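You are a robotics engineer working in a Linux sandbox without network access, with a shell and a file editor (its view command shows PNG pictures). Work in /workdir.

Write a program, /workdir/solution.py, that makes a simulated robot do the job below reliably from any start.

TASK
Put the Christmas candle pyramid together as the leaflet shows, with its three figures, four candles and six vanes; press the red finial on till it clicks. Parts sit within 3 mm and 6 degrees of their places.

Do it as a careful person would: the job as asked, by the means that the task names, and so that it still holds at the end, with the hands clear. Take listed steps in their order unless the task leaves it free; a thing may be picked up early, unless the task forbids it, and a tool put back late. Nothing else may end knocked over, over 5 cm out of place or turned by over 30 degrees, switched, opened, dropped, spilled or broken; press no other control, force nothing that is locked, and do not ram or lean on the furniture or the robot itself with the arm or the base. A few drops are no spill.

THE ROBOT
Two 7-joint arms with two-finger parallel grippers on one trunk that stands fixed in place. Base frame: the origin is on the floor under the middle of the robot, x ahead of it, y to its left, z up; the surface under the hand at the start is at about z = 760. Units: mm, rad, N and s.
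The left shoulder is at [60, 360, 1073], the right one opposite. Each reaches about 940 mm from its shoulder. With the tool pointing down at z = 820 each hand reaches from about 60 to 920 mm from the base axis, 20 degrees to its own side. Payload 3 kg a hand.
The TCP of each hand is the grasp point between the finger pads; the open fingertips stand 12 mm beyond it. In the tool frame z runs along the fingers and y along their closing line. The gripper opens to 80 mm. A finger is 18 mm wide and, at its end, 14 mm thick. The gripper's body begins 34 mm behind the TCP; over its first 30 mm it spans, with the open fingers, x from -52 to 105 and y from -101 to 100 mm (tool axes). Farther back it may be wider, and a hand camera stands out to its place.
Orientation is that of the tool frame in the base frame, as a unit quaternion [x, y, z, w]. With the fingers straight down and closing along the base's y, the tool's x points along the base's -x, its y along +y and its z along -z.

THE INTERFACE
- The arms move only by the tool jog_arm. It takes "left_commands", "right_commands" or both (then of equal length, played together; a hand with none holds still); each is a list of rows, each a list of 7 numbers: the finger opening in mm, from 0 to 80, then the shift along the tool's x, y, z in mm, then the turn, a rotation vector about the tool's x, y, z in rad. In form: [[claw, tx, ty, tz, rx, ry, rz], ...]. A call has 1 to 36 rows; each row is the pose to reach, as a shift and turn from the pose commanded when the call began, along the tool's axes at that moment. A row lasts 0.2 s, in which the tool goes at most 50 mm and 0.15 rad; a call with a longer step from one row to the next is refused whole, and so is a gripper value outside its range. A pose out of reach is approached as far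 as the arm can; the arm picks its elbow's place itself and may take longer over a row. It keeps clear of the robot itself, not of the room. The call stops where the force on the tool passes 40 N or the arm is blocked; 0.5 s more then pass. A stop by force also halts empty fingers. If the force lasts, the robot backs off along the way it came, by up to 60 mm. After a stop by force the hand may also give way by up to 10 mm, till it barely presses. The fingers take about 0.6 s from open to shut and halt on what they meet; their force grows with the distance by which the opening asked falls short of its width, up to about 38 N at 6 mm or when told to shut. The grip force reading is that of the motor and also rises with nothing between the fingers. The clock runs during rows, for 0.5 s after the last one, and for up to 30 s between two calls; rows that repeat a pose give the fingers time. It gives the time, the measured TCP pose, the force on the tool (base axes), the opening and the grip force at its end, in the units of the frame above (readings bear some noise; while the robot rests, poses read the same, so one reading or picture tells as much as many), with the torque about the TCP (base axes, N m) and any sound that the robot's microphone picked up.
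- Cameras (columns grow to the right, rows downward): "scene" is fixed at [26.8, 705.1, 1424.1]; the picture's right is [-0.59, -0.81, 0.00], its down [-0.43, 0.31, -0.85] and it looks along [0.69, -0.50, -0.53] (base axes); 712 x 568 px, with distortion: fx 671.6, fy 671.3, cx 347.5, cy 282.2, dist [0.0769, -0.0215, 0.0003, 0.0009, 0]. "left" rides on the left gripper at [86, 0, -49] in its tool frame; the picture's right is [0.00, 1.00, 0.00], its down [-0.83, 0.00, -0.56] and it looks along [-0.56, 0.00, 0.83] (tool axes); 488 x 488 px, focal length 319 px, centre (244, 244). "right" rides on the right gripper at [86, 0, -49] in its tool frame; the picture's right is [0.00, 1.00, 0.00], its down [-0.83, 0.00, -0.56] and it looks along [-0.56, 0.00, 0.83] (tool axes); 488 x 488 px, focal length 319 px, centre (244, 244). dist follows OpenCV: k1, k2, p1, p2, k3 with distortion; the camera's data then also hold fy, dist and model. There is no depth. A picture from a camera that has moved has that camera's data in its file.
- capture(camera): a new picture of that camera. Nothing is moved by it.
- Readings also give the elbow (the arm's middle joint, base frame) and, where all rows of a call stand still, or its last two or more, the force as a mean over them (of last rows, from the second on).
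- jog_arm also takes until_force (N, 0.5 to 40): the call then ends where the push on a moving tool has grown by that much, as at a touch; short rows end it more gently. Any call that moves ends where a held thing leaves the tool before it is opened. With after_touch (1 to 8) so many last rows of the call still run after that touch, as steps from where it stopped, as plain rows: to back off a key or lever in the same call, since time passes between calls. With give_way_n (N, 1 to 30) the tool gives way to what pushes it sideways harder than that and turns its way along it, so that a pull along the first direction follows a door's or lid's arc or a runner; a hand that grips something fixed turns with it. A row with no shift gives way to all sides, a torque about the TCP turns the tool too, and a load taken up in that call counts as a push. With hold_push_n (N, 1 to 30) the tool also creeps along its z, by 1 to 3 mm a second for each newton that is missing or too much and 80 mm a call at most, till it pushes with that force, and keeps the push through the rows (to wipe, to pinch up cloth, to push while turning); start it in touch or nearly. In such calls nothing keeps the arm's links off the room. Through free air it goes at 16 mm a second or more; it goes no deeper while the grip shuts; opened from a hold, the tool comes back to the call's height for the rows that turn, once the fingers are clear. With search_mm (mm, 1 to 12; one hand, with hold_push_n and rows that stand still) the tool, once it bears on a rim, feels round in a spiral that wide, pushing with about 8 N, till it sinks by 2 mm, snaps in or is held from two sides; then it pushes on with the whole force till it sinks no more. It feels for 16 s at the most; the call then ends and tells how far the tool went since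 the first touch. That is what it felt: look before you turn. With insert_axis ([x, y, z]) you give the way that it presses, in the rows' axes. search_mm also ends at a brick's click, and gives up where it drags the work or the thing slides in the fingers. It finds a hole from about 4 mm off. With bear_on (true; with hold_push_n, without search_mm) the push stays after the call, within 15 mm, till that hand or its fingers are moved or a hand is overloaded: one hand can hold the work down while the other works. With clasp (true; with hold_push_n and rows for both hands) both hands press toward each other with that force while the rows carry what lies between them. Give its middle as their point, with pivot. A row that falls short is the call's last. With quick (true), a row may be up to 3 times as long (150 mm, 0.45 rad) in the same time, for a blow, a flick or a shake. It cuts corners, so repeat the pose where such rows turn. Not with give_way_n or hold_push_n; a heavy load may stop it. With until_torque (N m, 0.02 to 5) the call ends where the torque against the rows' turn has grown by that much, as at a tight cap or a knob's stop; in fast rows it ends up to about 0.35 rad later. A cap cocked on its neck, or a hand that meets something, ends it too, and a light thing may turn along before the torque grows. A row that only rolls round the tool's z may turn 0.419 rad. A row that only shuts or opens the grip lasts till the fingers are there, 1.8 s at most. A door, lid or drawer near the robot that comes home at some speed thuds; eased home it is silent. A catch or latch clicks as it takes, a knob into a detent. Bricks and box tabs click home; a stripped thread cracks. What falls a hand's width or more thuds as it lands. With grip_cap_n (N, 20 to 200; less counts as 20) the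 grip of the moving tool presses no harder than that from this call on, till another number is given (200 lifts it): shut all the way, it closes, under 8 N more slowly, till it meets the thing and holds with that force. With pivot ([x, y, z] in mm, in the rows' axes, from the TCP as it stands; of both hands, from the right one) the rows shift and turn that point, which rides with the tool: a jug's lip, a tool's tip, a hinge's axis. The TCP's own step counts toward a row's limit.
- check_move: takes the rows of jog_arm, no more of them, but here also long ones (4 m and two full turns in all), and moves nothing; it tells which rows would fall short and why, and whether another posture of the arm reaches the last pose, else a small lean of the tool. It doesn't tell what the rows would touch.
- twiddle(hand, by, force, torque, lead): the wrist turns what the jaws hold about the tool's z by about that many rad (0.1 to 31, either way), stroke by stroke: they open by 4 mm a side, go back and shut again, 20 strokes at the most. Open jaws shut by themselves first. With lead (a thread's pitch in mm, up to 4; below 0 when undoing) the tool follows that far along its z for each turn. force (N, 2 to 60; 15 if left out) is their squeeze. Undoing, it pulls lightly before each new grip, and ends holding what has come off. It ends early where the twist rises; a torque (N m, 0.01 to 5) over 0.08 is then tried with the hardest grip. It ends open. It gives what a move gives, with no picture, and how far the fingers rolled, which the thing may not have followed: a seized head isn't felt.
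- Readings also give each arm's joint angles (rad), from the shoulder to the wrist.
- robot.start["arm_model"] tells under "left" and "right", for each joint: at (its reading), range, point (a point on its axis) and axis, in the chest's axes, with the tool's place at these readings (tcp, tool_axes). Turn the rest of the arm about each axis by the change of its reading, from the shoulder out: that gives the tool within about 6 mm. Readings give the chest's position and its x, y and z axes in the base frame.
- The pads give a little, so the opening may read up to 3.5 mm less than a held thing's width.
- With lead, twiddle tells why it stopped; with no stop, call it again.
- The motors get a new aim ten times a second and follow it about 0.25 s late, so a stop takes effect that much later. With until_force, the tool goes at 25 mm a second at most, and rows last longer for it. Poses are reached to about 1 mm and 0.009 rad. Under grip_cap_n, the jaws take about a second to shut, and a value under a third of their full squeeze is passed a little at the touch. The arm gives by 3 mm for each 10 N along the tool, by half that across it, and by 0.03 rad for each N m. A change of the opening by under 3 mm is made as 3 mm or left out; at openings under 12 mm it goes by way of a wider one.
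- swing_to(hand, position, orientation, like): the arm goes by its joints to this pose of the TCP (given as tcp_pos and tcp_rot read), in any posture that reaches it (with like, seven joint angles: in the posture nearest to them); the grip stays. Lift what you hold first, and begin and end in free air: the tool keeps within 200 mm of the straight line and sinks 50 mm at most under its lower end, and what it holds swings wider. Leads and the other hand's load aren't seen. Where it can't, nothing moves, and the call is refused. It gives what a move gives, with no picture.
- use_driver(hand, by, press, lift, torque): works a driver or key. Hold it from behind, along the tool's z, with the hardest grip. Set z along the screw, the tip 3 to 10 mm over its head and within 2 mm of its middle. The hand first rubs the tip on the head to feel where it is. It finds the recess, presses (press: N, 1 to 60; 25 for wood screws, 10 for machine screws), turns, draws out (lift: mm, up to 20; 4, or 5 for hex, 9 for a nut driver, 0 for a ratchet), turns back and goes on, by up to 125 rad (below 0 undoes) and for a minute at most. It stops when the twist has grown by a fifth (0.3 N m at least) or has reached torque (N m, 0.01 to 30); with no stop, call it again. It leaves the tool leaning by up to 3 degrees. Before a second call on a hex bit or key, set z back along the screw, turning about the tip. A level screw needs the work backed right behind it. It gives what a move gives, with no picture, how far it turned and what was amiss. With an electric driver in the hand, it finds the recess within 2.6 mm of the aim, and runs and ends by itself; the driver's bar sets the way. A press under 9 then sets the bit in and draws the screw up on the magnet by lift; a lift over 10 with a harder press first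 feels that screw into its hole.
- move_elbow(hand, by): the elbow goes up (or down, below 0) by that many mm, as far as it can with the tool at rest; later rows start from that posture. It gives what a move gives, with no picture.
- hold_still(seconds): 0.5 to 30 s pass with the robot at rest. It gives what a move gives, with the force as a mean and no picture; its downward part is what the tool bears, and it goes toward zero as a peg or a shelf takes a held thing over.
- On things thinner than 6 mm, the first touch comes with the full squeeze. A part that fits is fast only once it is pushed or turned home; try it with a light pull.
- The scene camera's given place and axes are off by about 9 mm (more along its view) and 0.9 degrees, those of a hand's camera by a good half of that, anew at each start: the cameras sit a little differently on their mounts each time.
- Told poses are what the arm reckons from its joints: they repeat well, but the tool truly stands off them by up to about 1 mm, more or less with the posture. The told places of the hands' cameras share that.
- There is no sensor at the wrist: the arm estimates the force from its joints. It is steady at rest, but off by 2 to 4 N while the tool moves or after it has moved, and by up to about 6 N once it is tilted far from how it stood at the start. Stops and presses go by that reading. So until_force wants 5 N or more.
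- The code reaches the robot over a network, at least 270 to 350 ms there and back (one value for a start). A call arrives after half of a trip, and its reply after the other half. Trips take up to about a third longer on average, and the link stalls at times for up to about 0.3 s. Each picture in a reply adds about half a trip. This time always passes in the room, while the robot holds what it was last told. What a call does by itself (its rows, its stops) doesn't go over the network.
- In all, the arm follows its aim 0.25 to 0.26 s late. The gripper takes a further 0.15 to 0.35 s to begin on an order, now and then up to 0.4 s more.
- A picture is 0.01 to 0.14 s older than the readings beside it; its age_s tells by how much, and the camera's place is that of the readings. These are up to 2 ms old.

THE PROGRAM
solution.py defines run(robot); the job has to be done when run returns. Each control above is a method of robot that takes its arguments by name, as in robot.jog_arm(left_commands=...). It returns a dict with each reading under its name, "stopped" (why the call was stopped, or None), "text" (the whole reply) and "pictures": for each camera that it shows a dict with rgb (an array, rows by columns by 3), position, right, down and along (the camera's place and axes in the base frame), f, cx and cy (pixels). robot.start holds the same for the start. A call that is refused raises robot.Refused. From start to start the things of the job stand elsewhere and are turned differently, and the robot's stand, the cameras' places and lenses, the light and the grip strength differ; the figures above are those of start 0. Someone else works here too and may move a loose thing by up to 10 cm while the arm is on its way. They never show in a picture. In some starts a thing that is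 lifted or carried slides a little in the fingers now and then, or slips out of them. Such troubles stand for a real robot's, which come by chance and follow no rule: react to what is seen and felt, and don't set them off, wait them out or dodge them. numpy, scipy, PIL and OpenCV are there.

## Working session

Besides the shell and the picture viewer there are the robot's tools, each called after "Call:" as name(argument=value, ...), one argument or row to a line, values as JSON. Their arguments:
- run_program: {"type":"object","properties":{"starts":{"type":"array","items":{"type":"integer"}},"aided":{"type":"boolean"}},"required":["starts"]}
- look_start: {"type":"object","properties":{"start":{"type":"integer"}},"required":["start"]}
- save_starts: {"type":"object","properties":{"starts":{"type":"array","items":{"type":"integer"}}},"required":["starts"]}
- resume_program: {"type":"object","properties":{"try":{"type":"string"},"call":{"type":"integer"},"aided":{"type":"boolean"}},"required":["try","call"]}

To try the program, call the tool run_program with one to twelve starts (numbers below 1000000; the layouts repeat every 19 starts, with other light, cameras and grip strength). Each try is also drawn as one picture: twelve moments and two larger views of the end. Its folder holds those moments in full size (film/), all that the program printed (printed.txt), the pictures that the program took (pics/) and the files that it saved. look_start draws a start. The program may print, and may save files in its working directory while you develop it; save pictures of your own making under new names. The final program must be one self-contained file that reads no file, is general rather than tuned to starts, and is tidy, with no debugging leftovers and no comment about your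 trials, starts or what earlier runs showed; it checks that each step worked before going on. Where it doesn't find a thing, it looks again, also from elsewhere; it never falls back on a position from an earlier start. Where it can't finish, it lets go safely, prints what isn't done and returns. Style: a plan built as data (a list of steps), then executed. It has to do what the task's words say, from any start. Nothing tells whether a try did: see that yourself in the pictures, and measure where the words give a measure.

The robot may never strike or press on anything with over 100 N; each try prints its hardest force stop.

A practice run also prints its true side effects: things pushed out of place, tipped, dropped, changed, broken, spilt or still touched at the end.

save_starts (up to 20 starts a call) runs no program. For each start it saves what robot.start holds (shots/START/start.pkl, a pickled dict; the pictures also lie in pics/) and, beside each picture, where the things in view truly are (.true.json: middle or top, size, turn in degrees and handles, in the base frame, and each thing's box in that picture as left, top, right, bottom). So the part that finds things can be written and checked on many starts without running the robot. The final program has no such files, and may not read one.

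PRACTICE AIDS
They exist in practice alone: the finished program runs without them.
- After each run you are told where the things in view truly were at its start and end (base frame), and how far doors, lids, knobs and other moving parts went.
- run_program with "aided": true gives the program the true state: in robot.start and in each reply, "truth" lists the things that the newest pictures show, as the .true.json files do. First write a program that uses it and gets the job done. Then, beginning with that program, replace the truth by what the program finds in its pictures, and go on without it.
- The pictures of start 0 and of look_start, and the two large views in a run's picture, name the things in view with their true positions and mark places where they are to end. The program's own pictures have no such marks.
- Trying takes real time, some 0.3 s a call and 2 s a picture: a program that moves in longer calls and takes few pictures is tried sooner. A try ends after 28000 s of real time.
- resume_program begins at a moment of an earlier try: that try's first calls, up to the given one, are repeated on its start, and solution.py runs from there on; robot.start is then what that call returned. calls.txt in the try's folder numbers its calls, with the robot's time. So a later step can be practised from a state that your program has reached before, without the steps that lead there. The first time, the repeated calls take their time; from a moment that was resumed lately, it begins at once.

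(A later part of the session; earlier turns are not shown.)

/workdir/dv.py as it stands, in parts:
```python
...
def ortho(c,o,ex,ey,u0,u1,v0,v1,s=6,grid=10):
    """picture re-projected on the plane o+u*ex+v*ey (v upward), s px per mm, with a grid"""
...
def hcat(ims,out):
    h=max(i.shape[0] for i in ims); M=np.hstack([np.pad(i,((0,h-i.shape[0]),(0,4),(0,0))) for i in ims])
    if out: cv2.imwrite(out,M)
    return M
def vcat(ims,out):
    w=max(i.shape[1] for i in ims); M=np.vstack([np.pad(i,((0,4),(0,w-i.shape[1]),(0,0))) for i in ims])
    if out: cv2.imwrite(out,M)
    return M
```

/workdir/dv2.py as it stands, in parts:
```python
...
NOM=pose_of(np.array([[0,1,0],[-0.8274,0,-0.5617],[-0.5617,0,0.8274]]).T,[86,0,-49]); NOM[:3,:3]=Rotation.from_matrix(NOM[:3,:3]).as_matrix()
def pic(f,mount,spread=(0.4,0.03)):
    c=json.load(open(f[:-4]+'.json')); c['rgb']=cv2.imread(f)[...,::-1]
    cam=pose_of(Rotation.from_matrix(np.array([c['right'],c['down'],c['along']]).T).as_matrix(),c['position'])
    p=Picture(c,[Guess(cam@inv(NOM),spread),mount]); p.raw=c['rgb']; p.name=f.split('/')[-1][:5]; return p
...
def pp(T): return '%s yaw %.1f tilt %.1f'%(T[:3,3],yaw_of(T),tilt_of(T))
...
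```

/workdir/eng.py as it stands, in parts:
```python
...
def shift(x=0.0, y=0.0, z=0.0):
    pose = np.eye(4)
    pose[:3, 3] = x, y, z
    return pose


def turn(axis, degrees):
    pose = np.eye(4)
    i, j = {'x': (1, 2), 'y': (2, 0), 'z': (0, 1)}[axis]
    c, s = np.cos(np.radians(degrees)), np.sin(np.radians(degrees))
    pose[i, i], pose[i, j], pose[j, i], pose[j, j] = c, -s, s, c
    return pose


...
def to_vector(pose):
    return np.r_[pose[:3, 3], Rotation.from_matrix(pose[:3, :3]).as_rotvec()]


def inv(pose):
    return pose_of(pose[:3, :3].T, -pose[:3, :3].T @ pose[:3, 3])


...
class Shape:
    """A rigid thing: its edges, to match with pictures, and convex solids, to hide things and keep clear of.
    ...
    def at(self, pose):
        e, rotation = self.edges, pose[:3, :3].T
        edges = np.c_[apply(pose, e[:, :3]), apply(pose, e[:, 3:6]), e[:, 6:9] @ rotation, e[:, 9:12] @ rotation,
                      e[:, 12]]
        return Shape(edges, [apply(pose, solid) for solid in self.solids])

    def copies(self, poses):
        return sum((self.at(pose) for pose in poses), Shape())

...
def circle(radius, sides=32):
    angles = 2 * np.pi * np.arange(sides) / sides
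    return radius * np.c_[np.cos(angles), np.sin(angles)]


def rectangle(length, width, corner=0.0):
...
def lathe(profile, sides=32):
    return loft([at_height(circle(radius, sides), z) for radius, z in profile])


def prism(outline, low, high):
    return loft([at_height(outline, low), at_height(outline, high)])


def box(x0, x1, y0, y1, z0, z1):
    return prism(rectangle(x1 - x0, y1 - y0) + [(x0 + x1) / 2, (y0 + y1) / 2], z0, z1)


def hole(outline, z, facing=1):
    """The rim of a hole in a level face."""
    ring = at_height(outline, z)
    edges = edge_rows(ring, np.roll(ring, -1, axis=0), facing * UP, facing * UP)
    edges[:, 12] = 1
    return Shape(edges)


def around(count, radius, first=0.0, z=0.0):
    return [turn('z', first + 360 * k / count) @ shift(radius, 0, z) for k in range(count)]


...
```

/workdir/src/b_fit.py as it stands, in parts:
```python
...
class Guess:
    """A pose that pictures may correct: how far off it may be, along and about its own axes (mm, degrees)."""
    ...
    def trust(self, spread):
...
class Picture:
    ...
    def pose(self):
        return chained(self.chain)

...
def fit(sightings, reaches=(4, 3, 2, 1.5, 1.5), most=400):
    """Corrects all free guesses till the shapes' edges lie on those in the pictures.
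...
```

View /workdir/tmp/a.png

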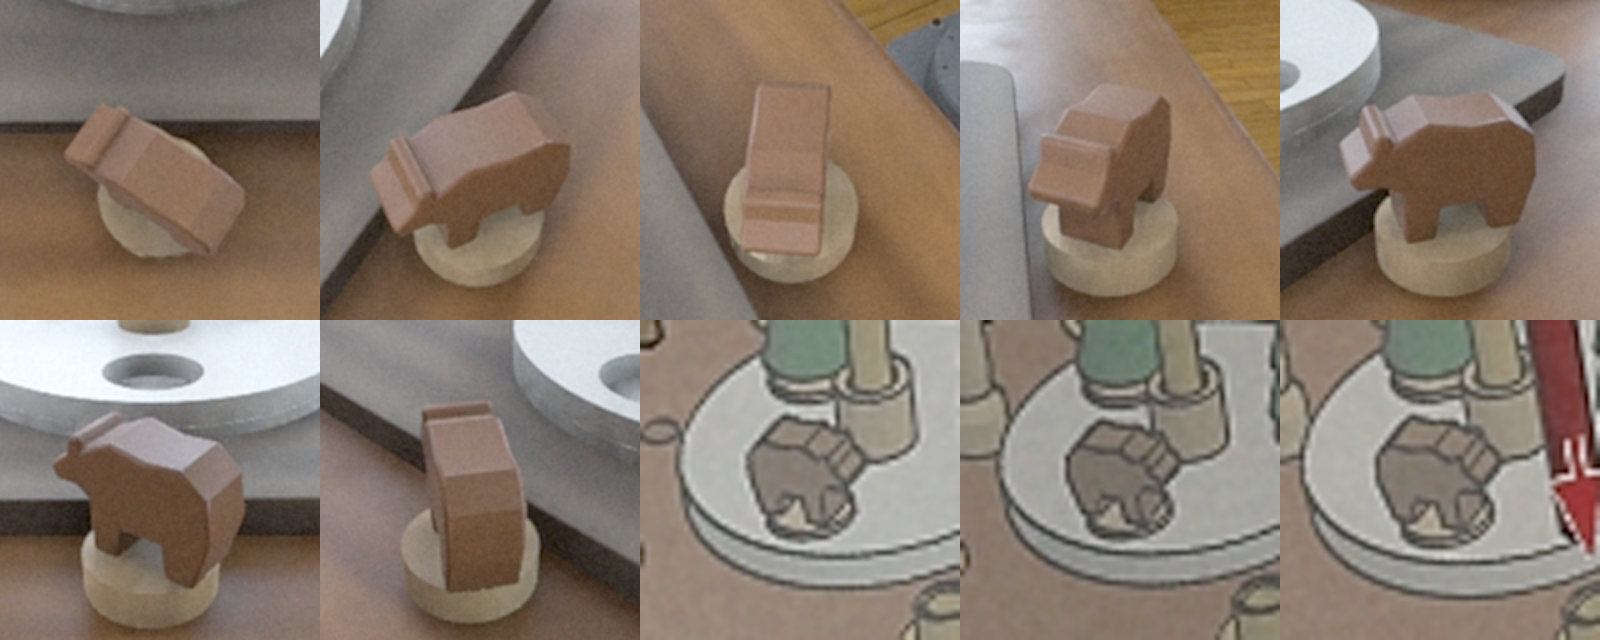

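View /workdir/tmp/b.png

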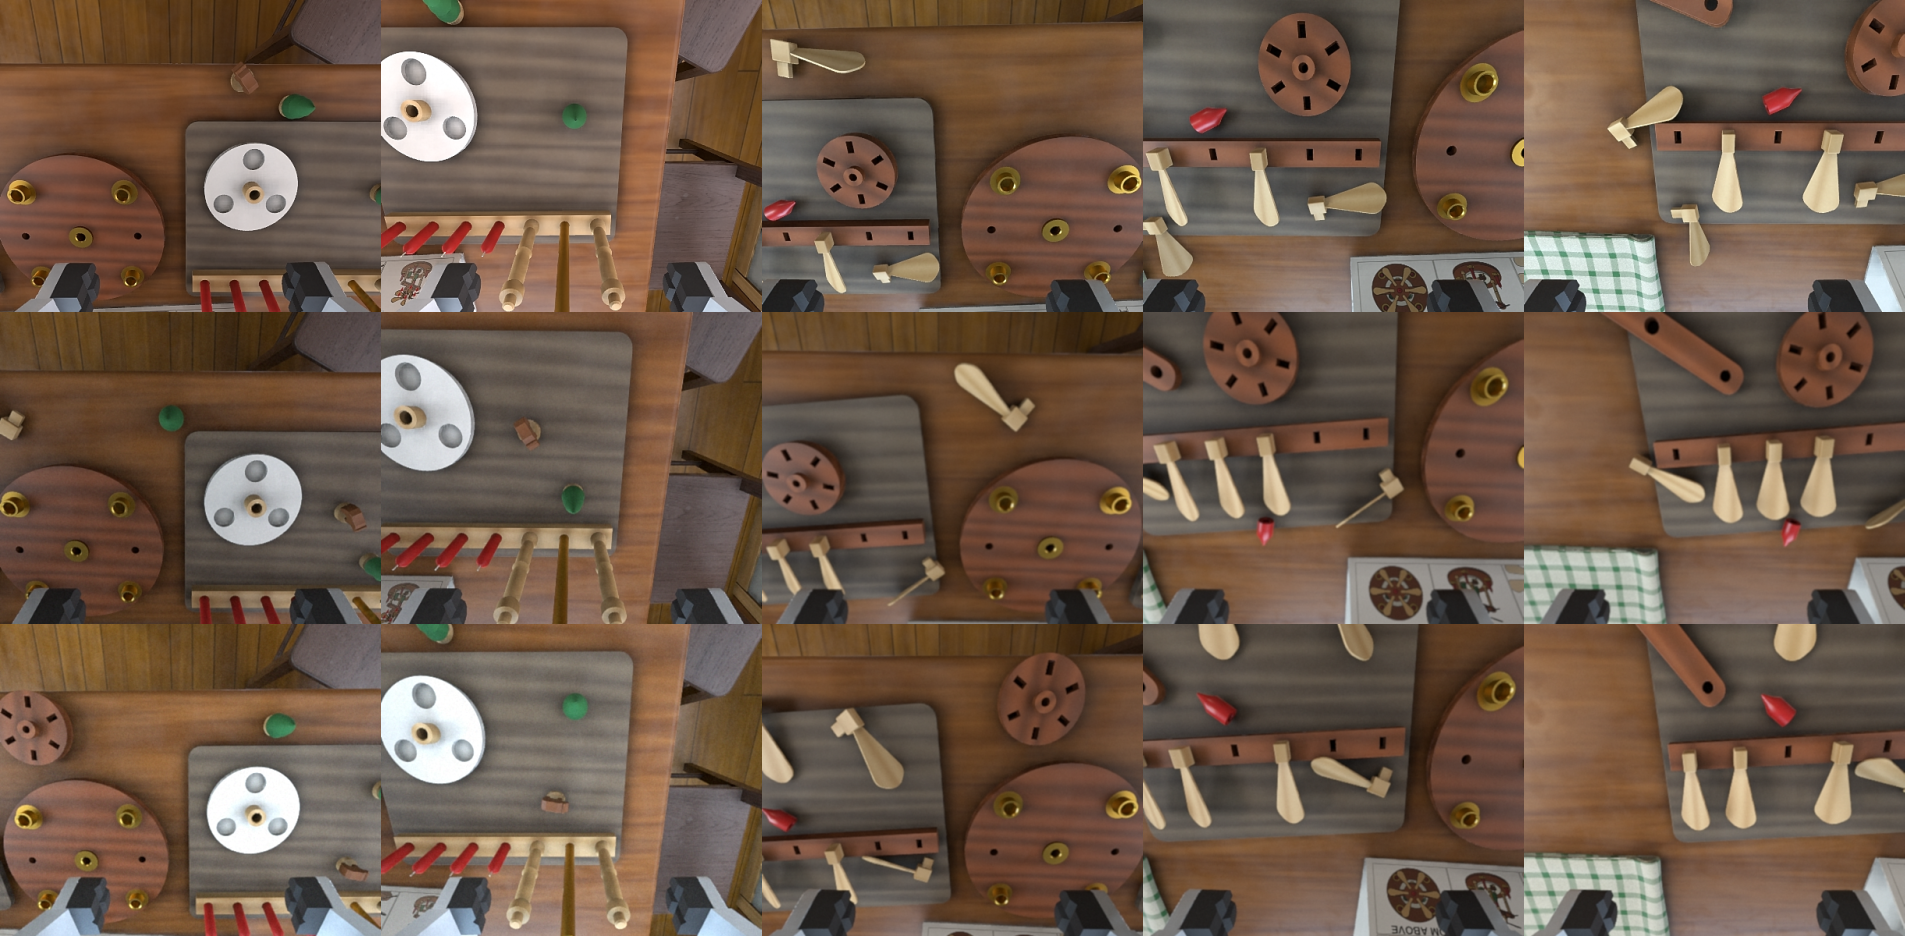

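```bash
cd /workdir; cat > src/c_parts.py <<'E'
# ---------------------------------------------------------------- the kit, each part upright in its own frame

def plate(outline, low, high):
    """A flat piece of which only the upper rim shows well."""
    return Shape([], prism(outline, low, high).solids) + hole(outline, high)


def mirrored(half):
    return np.array([(x, -y) for x, y in half] + half[::-1], float)


CUPS = around(4, 93.5, 45, 19)
PILLAR_HOLES = around(2, 78, 0, 18)
RECESSES = around(3, 40, -90, 11)
HUB_SLOTS = around(6, 30, 0, 17)

BASE = (plate(circle(115, 96), 0, 18) + hole(circle(5.3), 0).copies(PILLAR_HOLES)
        + lathe([(16.1, 18), (16.1, 22), (7.3, 22), (6.3, 21), (6.3, 18)])
        + lathe([(16.9, -1), (16.9, 0), (10.5, 0), (10.5, 14), (8.6, 14), (7.4, 12.8), (7.4, 0)]).copies(CUPS))
TURNTABLE = (lathe([(60.1, 0), (60.1, 11)], 64) + hole(circle(13.45), 0).copies(RECESSES)
             + lathe([(11.5, 11), (11.5, 30), (7.4, 30), (6.4, 29), (6.4, 11)]) + hole(circle(6.4), 0, -1))
SPINDLE = lathe([(4.8, 0), (6, 1.2), (6, 172), (4, 172), (4, 207), (3, 208)], 24)
FOOT = lathe([(13, 0), (13, 8)], 24)
SPRUCE = FOOT + lathe([(14.1, 13), (9.7, 29), (12.1, 29), (7, 44), (9.1, 44), (0.7, 66)], 24)
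PILLAR_HALF = [(3.8, 0), (5, 1.2), (5, 11), (10, 11), (10, 22), (6.6, 27), (7.8, 36), (7.8, 62), (7, 72)]
PILLAR = lathe(PILLAR_HALF + [(9, 76)] + [(radius, 152 - z) for radius, z in PILLAR_HALF[::-1]], 24)
BEAM = prism(rectangle(188.5, 28, 12), 0, 12) + sum(
    (hole(circle(6.6), z, facing) + hole(circle(5.4), z, facing).copies(around(2, 78))
     for z, facing in ((12, 1), (0, -1))), Shape())
CANDLE = lathe([(7, 0), (7, 68), (2, 75)], 24)
HUB = (lathe([(42.1, 0), (42.1, 17)], 48) + lathe([(10, 17), (10, 26)]) + hole(circle(4.2), 26)
       + hole(circle(4.2), 0, -1) + hole(rectangle(12.4, 6.5), 0).copies(HUB_SLOTS))
BLADE = shift(0, 0, 11.6) @ turn('x', 30)
VANE = (box(-7.7, 10.8, -5.95, 5.95, 0, 18.1) + box(-5.85, 5.85, -2.9, 2.9, -14.7, 0)
        + prism(mirrored([(10.8, 5.5), (63.5, 18.4), (69.5, 18.15), (74.5, 14.4), (78.4, 9.5), (81.4, 3)]),
                -0.95, 0.95).at(BLADE))
FINIAL = lathe([(9.45, 0), (9.45, 20), (4.5, 28), (1, 36)], 24) + hole(circle(4), 0, -1)
E
cat src/a_geom.py src/b_fit.py src/c_parts.py > eng.py
cat >> dv2.py <<'E'
def calib(run,side,by,n=4):
    m=Guess(NOM,(6,.6)); P=[pic(f,m) for f in sorted(glob.glob(f'runs/{run}/pics/*_{side}.png'))]
    fing=box(-11,11,39,62,-40,13)+box(-11,11,-62,-39,-40,13)
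    for p in P: p.covers=[(fing,p.chain[:1])]
    B=Guess(shift(770,by,760)@turn('z',-90),(.3,.3,.05,.01,.01,.2))
    sh=fit([(p,BASE,[B]) for p in P[:n+1]],(14,14,12,10,8,8,6,4,3,2,1.5,1.5))[0]; print(run,side,sh,to_vector(inv(NOM)@m.pose)*[1,1,1,1e3,1e3,1e3]); m.trust(None)
    return P
def orth(p,T,u0,u1,v0,v1,s=6,grid=10):
    from dv import ortho
    C=p.pose; c=dict(position=C[:3,3],right=C[:3,0],down=C[:3,1],along=C[:3,2],cx=243.5,cy=243.5,f=p.focal,bgr=np.ascontiguousarray(p.raw[...,::-1]))
    return ortho(c,T[:3,3],T[:3,0],T[:3,1],u0,u1,v0,v1,s,grid)
E
python3 - <<'E'
from dv2 import *
P=calib('009_start2','left',120); R=calib('009_start2','right',120,3)
G=Guess(shift(600,351,760)@turn('z',56),(3,3,.05,.01,.01,.01)); print(fit([(p,FOOT,[G]) for p in P[9:]],(8,6,4,3,2,1.5))[0],pp(G.pose))
T=G.pose@shift(0,6,0)@turn('x',90)
r1=hcat([orth(P[13],T,-25,25,0,40,10,5),orth(P[14],T,-25,25,0,40,10,5),orth(P[11],G.pose@shift(0,0,30),-25,25,-20,20,10,5),orth(P[6],shift(848,425,784)@turn('z',-90),-170,170,-50,40,1.5,20)],None)
r2=hcat([orth(P[7],shift(700,350,770)@turn('z',-90),-280,120,-130,220,1.7,20),orth(R[5],shift(773,-58,786)@turn('z',-90),-40,300,-50,50,2,20),orth(R[4],shift(773,-58,770)@turn('z',-90),-70,150,-180,130,1.7,20)],None)
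vcat([r1,r2],'tmp/a.png')
E
```

```text
009_start2 left [0.6  0.61 0.6  0.61 0.6 ] [-2.41  6.21  2.87  4.12  0.22  4.25]
009_start2 right [0.69 0.64 0.7  0.67] [ 5.32  1.57 -3.23  4.71 -8.4   3.58]
[0.42 0.48 0.64 0.55 0.48 0.53 0.63] [598.99 349.85 760.04] yaw 56.0 tilt 0.0
```

View /workdir/tmp/a.png

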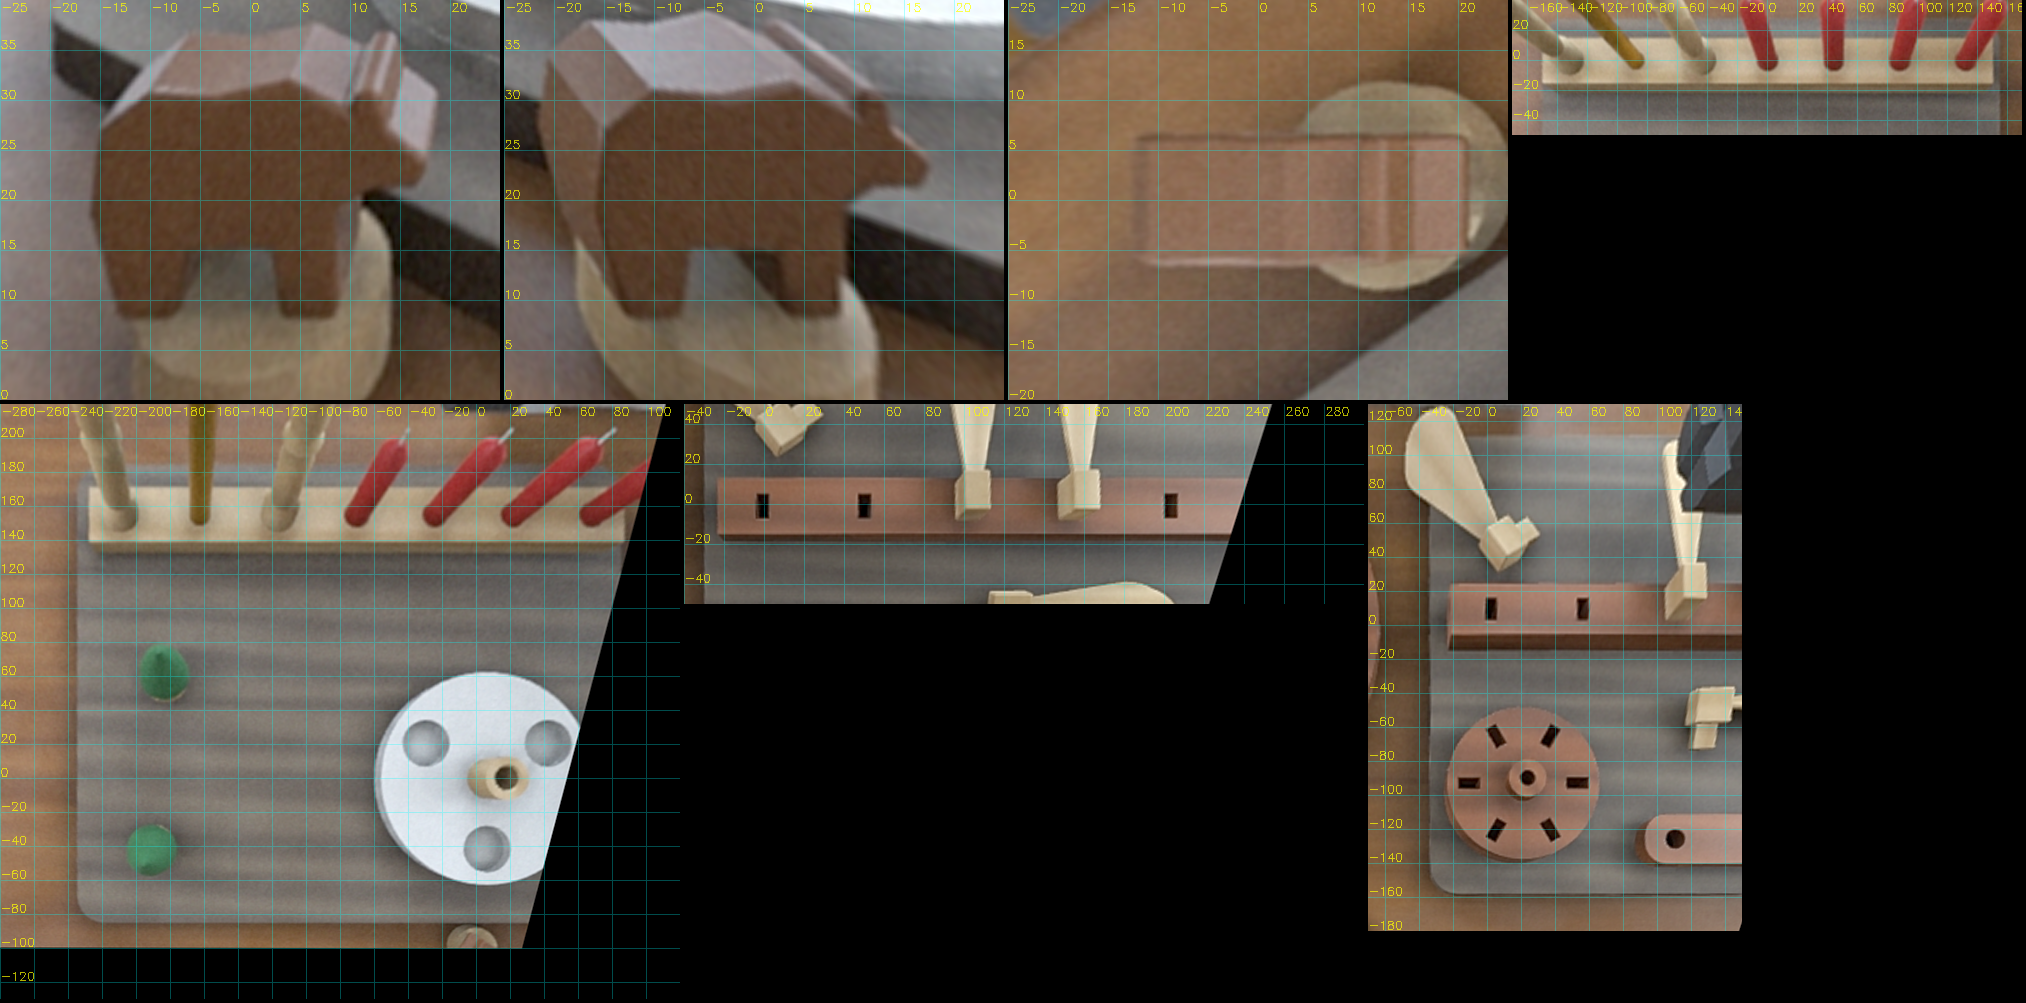

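```bash
cd /workdir; ls; ls src runs; wc -l src/*.py *.py
```

```text
ba.py
dv.py
dv2.py
eng.py
m1.py
m2.py
pics
runs
shots
solution.py
src
start0
tmp
tools_montage.py
runs:
002_start1
003_start0
004_start0
005_start0
006_start0
007_start0
008_start0
009_start11
009_start13
009_start15
009_start2
009_start5
009_start6

src:
a_geom.py
b_fit.py
base0.py
c_parts.py
e1.py
kin.py
  184 src/a_geom.py
  159 src/b_fit.py
   37 src/base0.py
   37 src/c_parts.py
   23 src/e1.py
   38 src/kin.py
   41 ba.py
   45 dv.py
   55 dv2.py
  380 eng.py
   50 m1.py
   67 m2.py
   98 solution.py
   15 tools_montage.py
 1229 total
```

```bash
cd /workdir; cat src/a_geom.py src/b_fit.py
```

```text
import itertools

import cv2
import numpy as np
from scipy.spatial import ConvexHull
from scipy.spatial.transform import Rotation

# ---------------------------------------------------------------- poses (4 x 4, mm; angles in degrees)

UP = np.array([0.0, 0.0, 1.0])


def shift(x=0.0, y=0.0, z=0.0):
    pose = np.eye(4)
    pose[:3, 3] = x, y, z
    return pose


def turn(axis, degrees):
    pose = np.eye(4)
    i, j = {'x': (1, 2), 'y': (2, 0), 'z': (0, 1)}[axis]
    c, s = np.cos(np.radians(degrees)), np.sin(np.radians(degrees))
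    pose[i, i], pose[i, j], pose[j, i], pose[j, j] = c, -s, s, c
    return pose


def pose_of(rotation, position):
    pose = np.eye(4)
    pose[:3, :3], pose[:3, 3] = rotation, position
    return pose


def from_vector(vector):
    """The pose for a shift and a rotation vector (rad)."""
    return pose_of(cv2.Rodrigues(np.array(vector[3:], float))[0], vector[:3])


def to_vector(pose):
    return np.r_[pose[:3, 3], Rotation.from_matrix(pose[:3, :3]).as_rotvec()]


def inv(pose):
    return pose_of(pose[:3, :3].T, -pose[:3, :3].T @ pose[:3, 3])


def apply(pose, points):
    return np.asarray(points, float) @ pose[:3, :3].T + pose[:3, 3]


def unit(vectors):
    return vectors / np.maximum(np.linalg.norm(vectors, axis=-1, keepdims=True), 1e-9)


def yaw_of(pose):
    return np.degrees(np.arctan2(pose[1, 0], pose[0, 0]))


def tilt_of(pose):
    return np.degrees(np.arccos(np.clip(pose[2, 2], -1, 1)))


def angle_between(a, b):
    return np.degrees(np.arccos(np.clip((np.sum(a[:3, :3] * b[:3, :3]) - 1) / 2, -1, 1)))


def distance(a, b):
    return np.linalg.norm(a[:3, 3] - b[:3, 3])


# ---------------------------------------------------------------- shapes

class Shape:
    """A rigid thing: its edges, to match with pictures, and convex solids, to hide things and keep clear of.

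    An edge is a row of its two ends, the normals of its two faces and whether it is a crease."""

    def __init__(self, edges=(), solids=()):
        self.edges = np.array(edges, float).reshape(-1, 13)
        self.solids = [np.array(solid, float) for solid in solids]
        self._planes = None

    def __add__(self, other):
        return Shape(np.vstack([self.edges, other.edges]), self.solids + other.solids)

    def at(self, pose):
        e, rotation = self.edges, pose[:3, :3].T
        edges = np.c_[apply(pose, e[:, :3]), apply(pose, e[:, 3:6]), e[:, 6:9] @ rotation, e[:, 9:12] @ rotation,
                      e[:, 12]]
        return Shape(edges, [apply(pose, solid) for solid in self.solids])

    def copies(self, poses):
        return sum((self.at(pose) for pose in poses), Shape())

    def _prepare(self):
        if self._planes is None:
            groups = [np.unique(ConvexHull(solid).equations.round(5), axis=0) for solid in self.solids]
            self._planes = np.vstack(groups)
            self._starts = np.cumsum([0] + [len(group) for group in groups[:-1]])
            self.corners = np.vstack(self.solids)
            self.low, self.high = self.corners.min(0), self.corners.max(0)
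            self.middle, self.radius = (self.low + self.high) / 2, np.linalg.norm(self.high - self.low) / 2
        return self

    def hides(self, eye, points, grow):
        """Which of the points does the shape, grown by so many mm, hide from the eye?"""
        self._prepare()
        hidden = np.zeros(len(points), bool)
        rays = points - eye
        along = np.clip((rays @ (self.middle - eye)) / (rays * rays).sum(1), 0, 1)
        near = np.linalg.norm(eye + along[:, None] * rays - self.middle, axis=1) < self.radius + 2
        if near.any():
            rate = rays[near] @ self._planes[:, :3].T
            cut = (grow - self._planes[:, :3] @ eye - self._planes[:, 3]) / np.where(rate == 0, 1e-9, rate)
            enter = np.maximum.reduceat(np.where(rate < 0, cut, 0), self._starts, axis=1)
            leave = np.minimum.reduceat(np.where(rate >= 0, cut, 1), self._starts, axis=1)
            hidden[near] = (enter < np.minimum(leave, 1)).any(1)
        return hidden

    def gap(self, points):
        """About how far each point is from the shape; below 0 inside."""
        self._prepare()
        heights = points @ self._planes[:, :3].T + self._planes[:, 3]
        return np.maximum.reduceat(heights, self._starts, axis=1).min(1)


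def circle(radius, sides=32):
    angles = 2 * np.pi * np.arange(sides) / sides
    return radius * np.c_[np.cos(angles), np.sin(angles)]


def rectangle(length, width, corner=0.0):
    signs = [(1, 1), (-1, 1), (-1, -1), (1, -1)]
    if not corner:
        return np.array(signs) * [length / 2, width / 2]
    arcs = circle(corner, 24)
    return np.array([np.multiply(sign, [length / 2 - corner, width / 2 - corner]) + arcs[(6 * k + i) % 24]
                     for k, sign in enumerate(signs) for i in range(7)])


def at_height(outline, z):
    return np.c_[outline, np.full(len(outline), z)]


def edge_rows(start, end, normal_a, normal_b):
    normal_a, normal_b = np.broadcast_to(normal_a, start.shape), np.broadcast_to(normal_b, start.shape)
    return np.c_[start, end, normal_a, normal_b, (normal_a * normal_b).sum(1) < np.cos(np.radians(35))]


def loft(rings):
    """A body through level rings that run counter-clockwise; rings that go down again line a bore."""
    rings = np.array(rings, float)
    after = np.roll(rings, -1, axis=1)
    sides = unit(np.cross(after[1:] - rings[:-1], rings[1:] - after[:-1]))
    faces = [-UP] + list(sides) + [UP]
    edges = [edge_rows(rings[k], after[k], faces[k], faces[k + 1]) for k in range(len(rings))]
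    edges += [edge_rows(rings[k], rings[k + 1], sides[k], np.roll(sides[k], 1, axis=0)) for k in range(len(sides))]
    solids = [np.vstack(rings[k:k + 2]) for k in range(len(sides)) if rings[k + 1, 0, 2] > rings[k, 0, 2]]
    return Shape(np.vstack(edges), solids)


def lathe(profile, sides=32):
    return loft([at_height(circle(radius, sides), z) for radius, z in profile])


def prism(outline, low, high):
    return loft([at_height(outline, low), at_height(outline, high)])


def box(x0, x1, y0, y1, z0, z1):
    return prism(rectangle(x1 - x0, y1 - y0) + [(x0 + x1) / 2, (y0 + y1) / 2], z0, z1)


def hole(outline, z, facing=1):
    """The rim of a hole in a level face."""
    ring = at_height(outline, z)
    edges = edge_rows(ring, np.roll(ring, -1, axis=0), facing * UP, facing * UP)
    edges[:, 12] = 1
    return Shape(edges)


def around(count, radius, first=0.0, z=0.0):
    return [turn('z', first + 360 * k / count) @ shift(radius, 0, z) for k in range(count)]


# ---------------------------------------------------------------- matching shapes with pictures

class Guess:
    """A pose that pictures may correct: how far off it may be, along and about its own axes (mm, degrees)."""

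    def __init__(self, pose, spread=None):
        self.pose = pose.copy()
        self.trust(spread)

    def trust(self, spread):
        self.prior = self.pose.copy()
        self.spread = None
        if spread is not None:
            spread = np.repeat(spread, 6 // len(spread)).astype(float)
            self.spread = np.r_[spread[:3], np.radians(spread[3:])]
        return self


def chained(chain):
    pose = np.eye(4)
    for guess in chain:
        pose = pose @ guess.pose
    return pose


class Picture:
    """A hand camera's picture; chain leads from the base frame to the camera, covers are things in its way."""

    def __init__(self, data, chain, covers=()):
        self.rgb = cv2.GaussianBlur(np.asarray(data['rgb'], np.float32), (0, 0), 0.6)
        self.focal, self.centre = data['f'], np.array([data['cx'], data['cy']]) - 0.5
        self.size = np.array(self.rgb.shape[1::-1])
        self.chain, self.covers = list(chain), list(covers)

    @property
    def pose(self):
        return chained(self.chain)

    def pixels(self, seen):
        """Where points, given in the camera's frame, show."""
        return self.centre + self.focal * seen[..., :2] / np.maximum(seen[..., 2:], 1)

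    def project(self, points):
        return self.pixels(apply(inv(self.pose), points))

    def on_level(self, pixels, z):
        pixels, pose = np.atleast_2d(pixels), self.pose
        rays = np.c_[(pixels - self.centre) / self.focal, np.ones(len(pixels))] @ pose[:3, :3].T
        return pose[:3, 3] + rays * (z - pose[2, 3]) / np.minimum(rays[:, 2:], -1e-3)

    def inside(self, pixels, margin=3):
        return ((pixels > margin) & (pixels < self.size - 1 - margin)).all(-1)

    def sample(self, pixels, layer=None):
        pixels = np.asarray(pixels, np.float32)
        return cv2.remap(self.rgb if layer is None else layer, pixels[..., 0], pixels[..., 1], cv2.INTER_LINEAR,
                         borderMode=cv2.BORDER_REPLICATE)

    def covered(self, points, but=None):
        hidden, eye = np.zeros(len(points), bool), self.pose[:3, 3]
        for shape, chain in self.covers:
            if chain[-1] is not but:
                back = inv(chained(chain))
                hidden |= shape.hides(apply(back, eye), apply(back, points), 0.7)
        return hidden


def visible_edges(picture, shape, chain, most=400):
    """Points along the edges that show: in the shape's frame, as pixels, and the edges' normals in the picture."""
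    placed = chained(chain)
    view = inv(picture.pose) @ placed
    eye, e = inv(view)[:3, 3], shape.edges
    sight = unit(eye - (e[:, :3] + e[:, 3:6]) / 2)
    facing_a, facing_b = (sight * e[:, 6:9]).sum(1), (sight * e[:, 9:12]).sum(1)
    e = e[((facing_a > 0) != (facing_b > 0)) | ((e[:, 12] > 0) & (np.minimum(facing_a, facing_b) > 0.1))]
    start, end = apply(view, e[:, :3]), apply(view, e[:, 3:6])
    run = picture.pixels(end) - picture.pixels(start)
    lengths = np.minimum(np.linalg.norm(run, axis=1), 600) * (np.minimum(start[:, 2], end[:, 2]) > 20)
    total = np.cumsum(np.r_[0, lengths])
    marks = np.arange(0.5, total[-1], max(2.0, total[-1] / most))
    which = np.searchsorted(total, marks, side='right') - 1
    points = e[which, :3] + ((marks - total[which]) / lengths[which])[:, None] * (e[which, 3:6] - e[which, :3])
    pixels = picture.pixels(apply(view, points))
    normals = unit(run[which] @ [[0, 1.0], [-1.0, 0]])
    shows = picture.inside(pixels)
    if shape.solids:
        shows[shows] = ~shape.hides(eye, points[shows], -0.15)
    shows[shows] = ~picture.covered(apply(placed, points[shows]), chain[-1])
    return points[shows], pixels[shows], normals[shows]


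def edge_offsets(picture, pixels, normals, reach):
    """How far along each normal the likeliest edge lies, and how clear it is (0 to 1)."""
    steps = np.arange(-np.ceil(reach) - 1.5, np.ceil(reach) + 1.6, 0.5)
    lines = pixels[:, None] + steps[:, None] * normals[:, None]
    along = (normals @ [[0, 1.0], [-1.0, 0]])[:, None]
    colours = (picture.sample(lines - along) + picture.sample(lines) + picture.sample(lines + along)) / 3
    slope = np.linalg.norm(colours[:, 2:] - colours[:, :-2], axis=2)
    before, here, after = slope[:, :-2], slope[:, 1:-1], slope[:, 2:]
    offsets = steps[2:-2] + 0.25 * (before - after) / np.minimum(before - 2 * here + after, -1e-6)
    contrast = here / (60 + colours[:, 2:-2].mean(2))
    clear = np.where((here > before) & (here >= after), contrast ** 2 / (contrast ** 2 + 0.06 ** 2), 0)
    best = np.argmax(np.minimum(contrast, 0.5) ** 0.3 * clear * np.exp(-(steps[2:-2] / reach) ** 2), axis=1)
    rows = np.arange(len(pixels))
    return np.clip(offsets[rows, best], -reach - 1, reach + 1), clear[rows, best]


def rates(picture, chain, points, normals, columns):
    """How the edge points move along their normals with each guess that is free."""
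    camera, world = picture.pose, apply(chained(chain), points)
    seen = apply(inv(camera), world)
    pull = np.c_[normals, -(normals * seen[:, :2]).sum(1) / seen[:, 2]] * picture.focal / seen[:, 2:]
    pull = pull @ camera[:3, :3].T
    table = np.zeros((len(points), 6 * len(columns)))
    for sign, links in ((1, chain), (-1, picture.chain)):
        pose = np.eye(4)
        for guess in links:
            pose = pose @ guess.pose
            if guess in columns:
                local = pull @ pose[:3, :3]
                table[:, columns[guess]:columns[guess] + 6] += sign * np.c_[
                    local, np.cross(apply(inv(pose), world), local)]
    return table


def fit(sightings, reaches=(4, 3, 2, 1.5, 1.5), most=400):
    """Corrects all free guesses till the shapes' edges lie on those in the pictures.

    A sighting is (picture, shape, chain). Gives the share of each one's edges that match, and their counts."""
    free = list({guess: 0 for picture, _, chain in sightings for guess in picture.chain + list(chain)
                 if guess.spread is not None})
    columns = {guess: 6 * k for k, guess in enumerate(free)}
    stiffness = np.concatenate([guess.spread for guess in free] + [[]]) ** -2.0
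    shares, counts = np.zeros(len(sightings)), np.zeros(len(sightings))
    for reach in reaches:
        tables, offsets, clears, owners = [], [], [], []
        for k, (picture, shape, chain) in enumerate(sightings):
            points, pixels, normals = visible_edges(picture, shape, chain, most)
            counts[k] = len(points)
            if len(points):
                offset, clear = edge_offsets(picture, pixels, normals, reach)
                tables.append(rates(picture, chain, points, normals, columns))
                offsets.append(offset), clears.append(clear), owners.append(np.full(len(points), k))
        if not tables:
            break
        table, offset, clear, owner = map(np.concatenate, (tables, offsets, clears, owners))
        strayed = np.concatenate([to_vector(inv(guess.prior) @ guess.pose) for guess in free] + [[]])
        step, miss = np.zeros(len(strayed)), offset
        for width in (reach, reach / 2, reach / 3, reach / 4) if free else ():
            weight = 2.0 * clear / (1 + (miss / width) ** 2) ** 2 / max(1.0, reach / 2) ** 2
            step = np.linalg.solve(table.T @ (table * weight[:, None]) + np.diag(stiffness),
                                   table.T @ (weight * offset) - stiffness * strayed)
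            miss = offset - table @ step
        for guess, column in columns.items():
            guess.pose = guess.pose @ from_vector(step[column:column + 6])
        shares = np.bincount(owner, clear * np.exp(-(miss / 0.9) ** 2), len(sightings)) / np.maximum(counts, 1)
    return shares, counts
```

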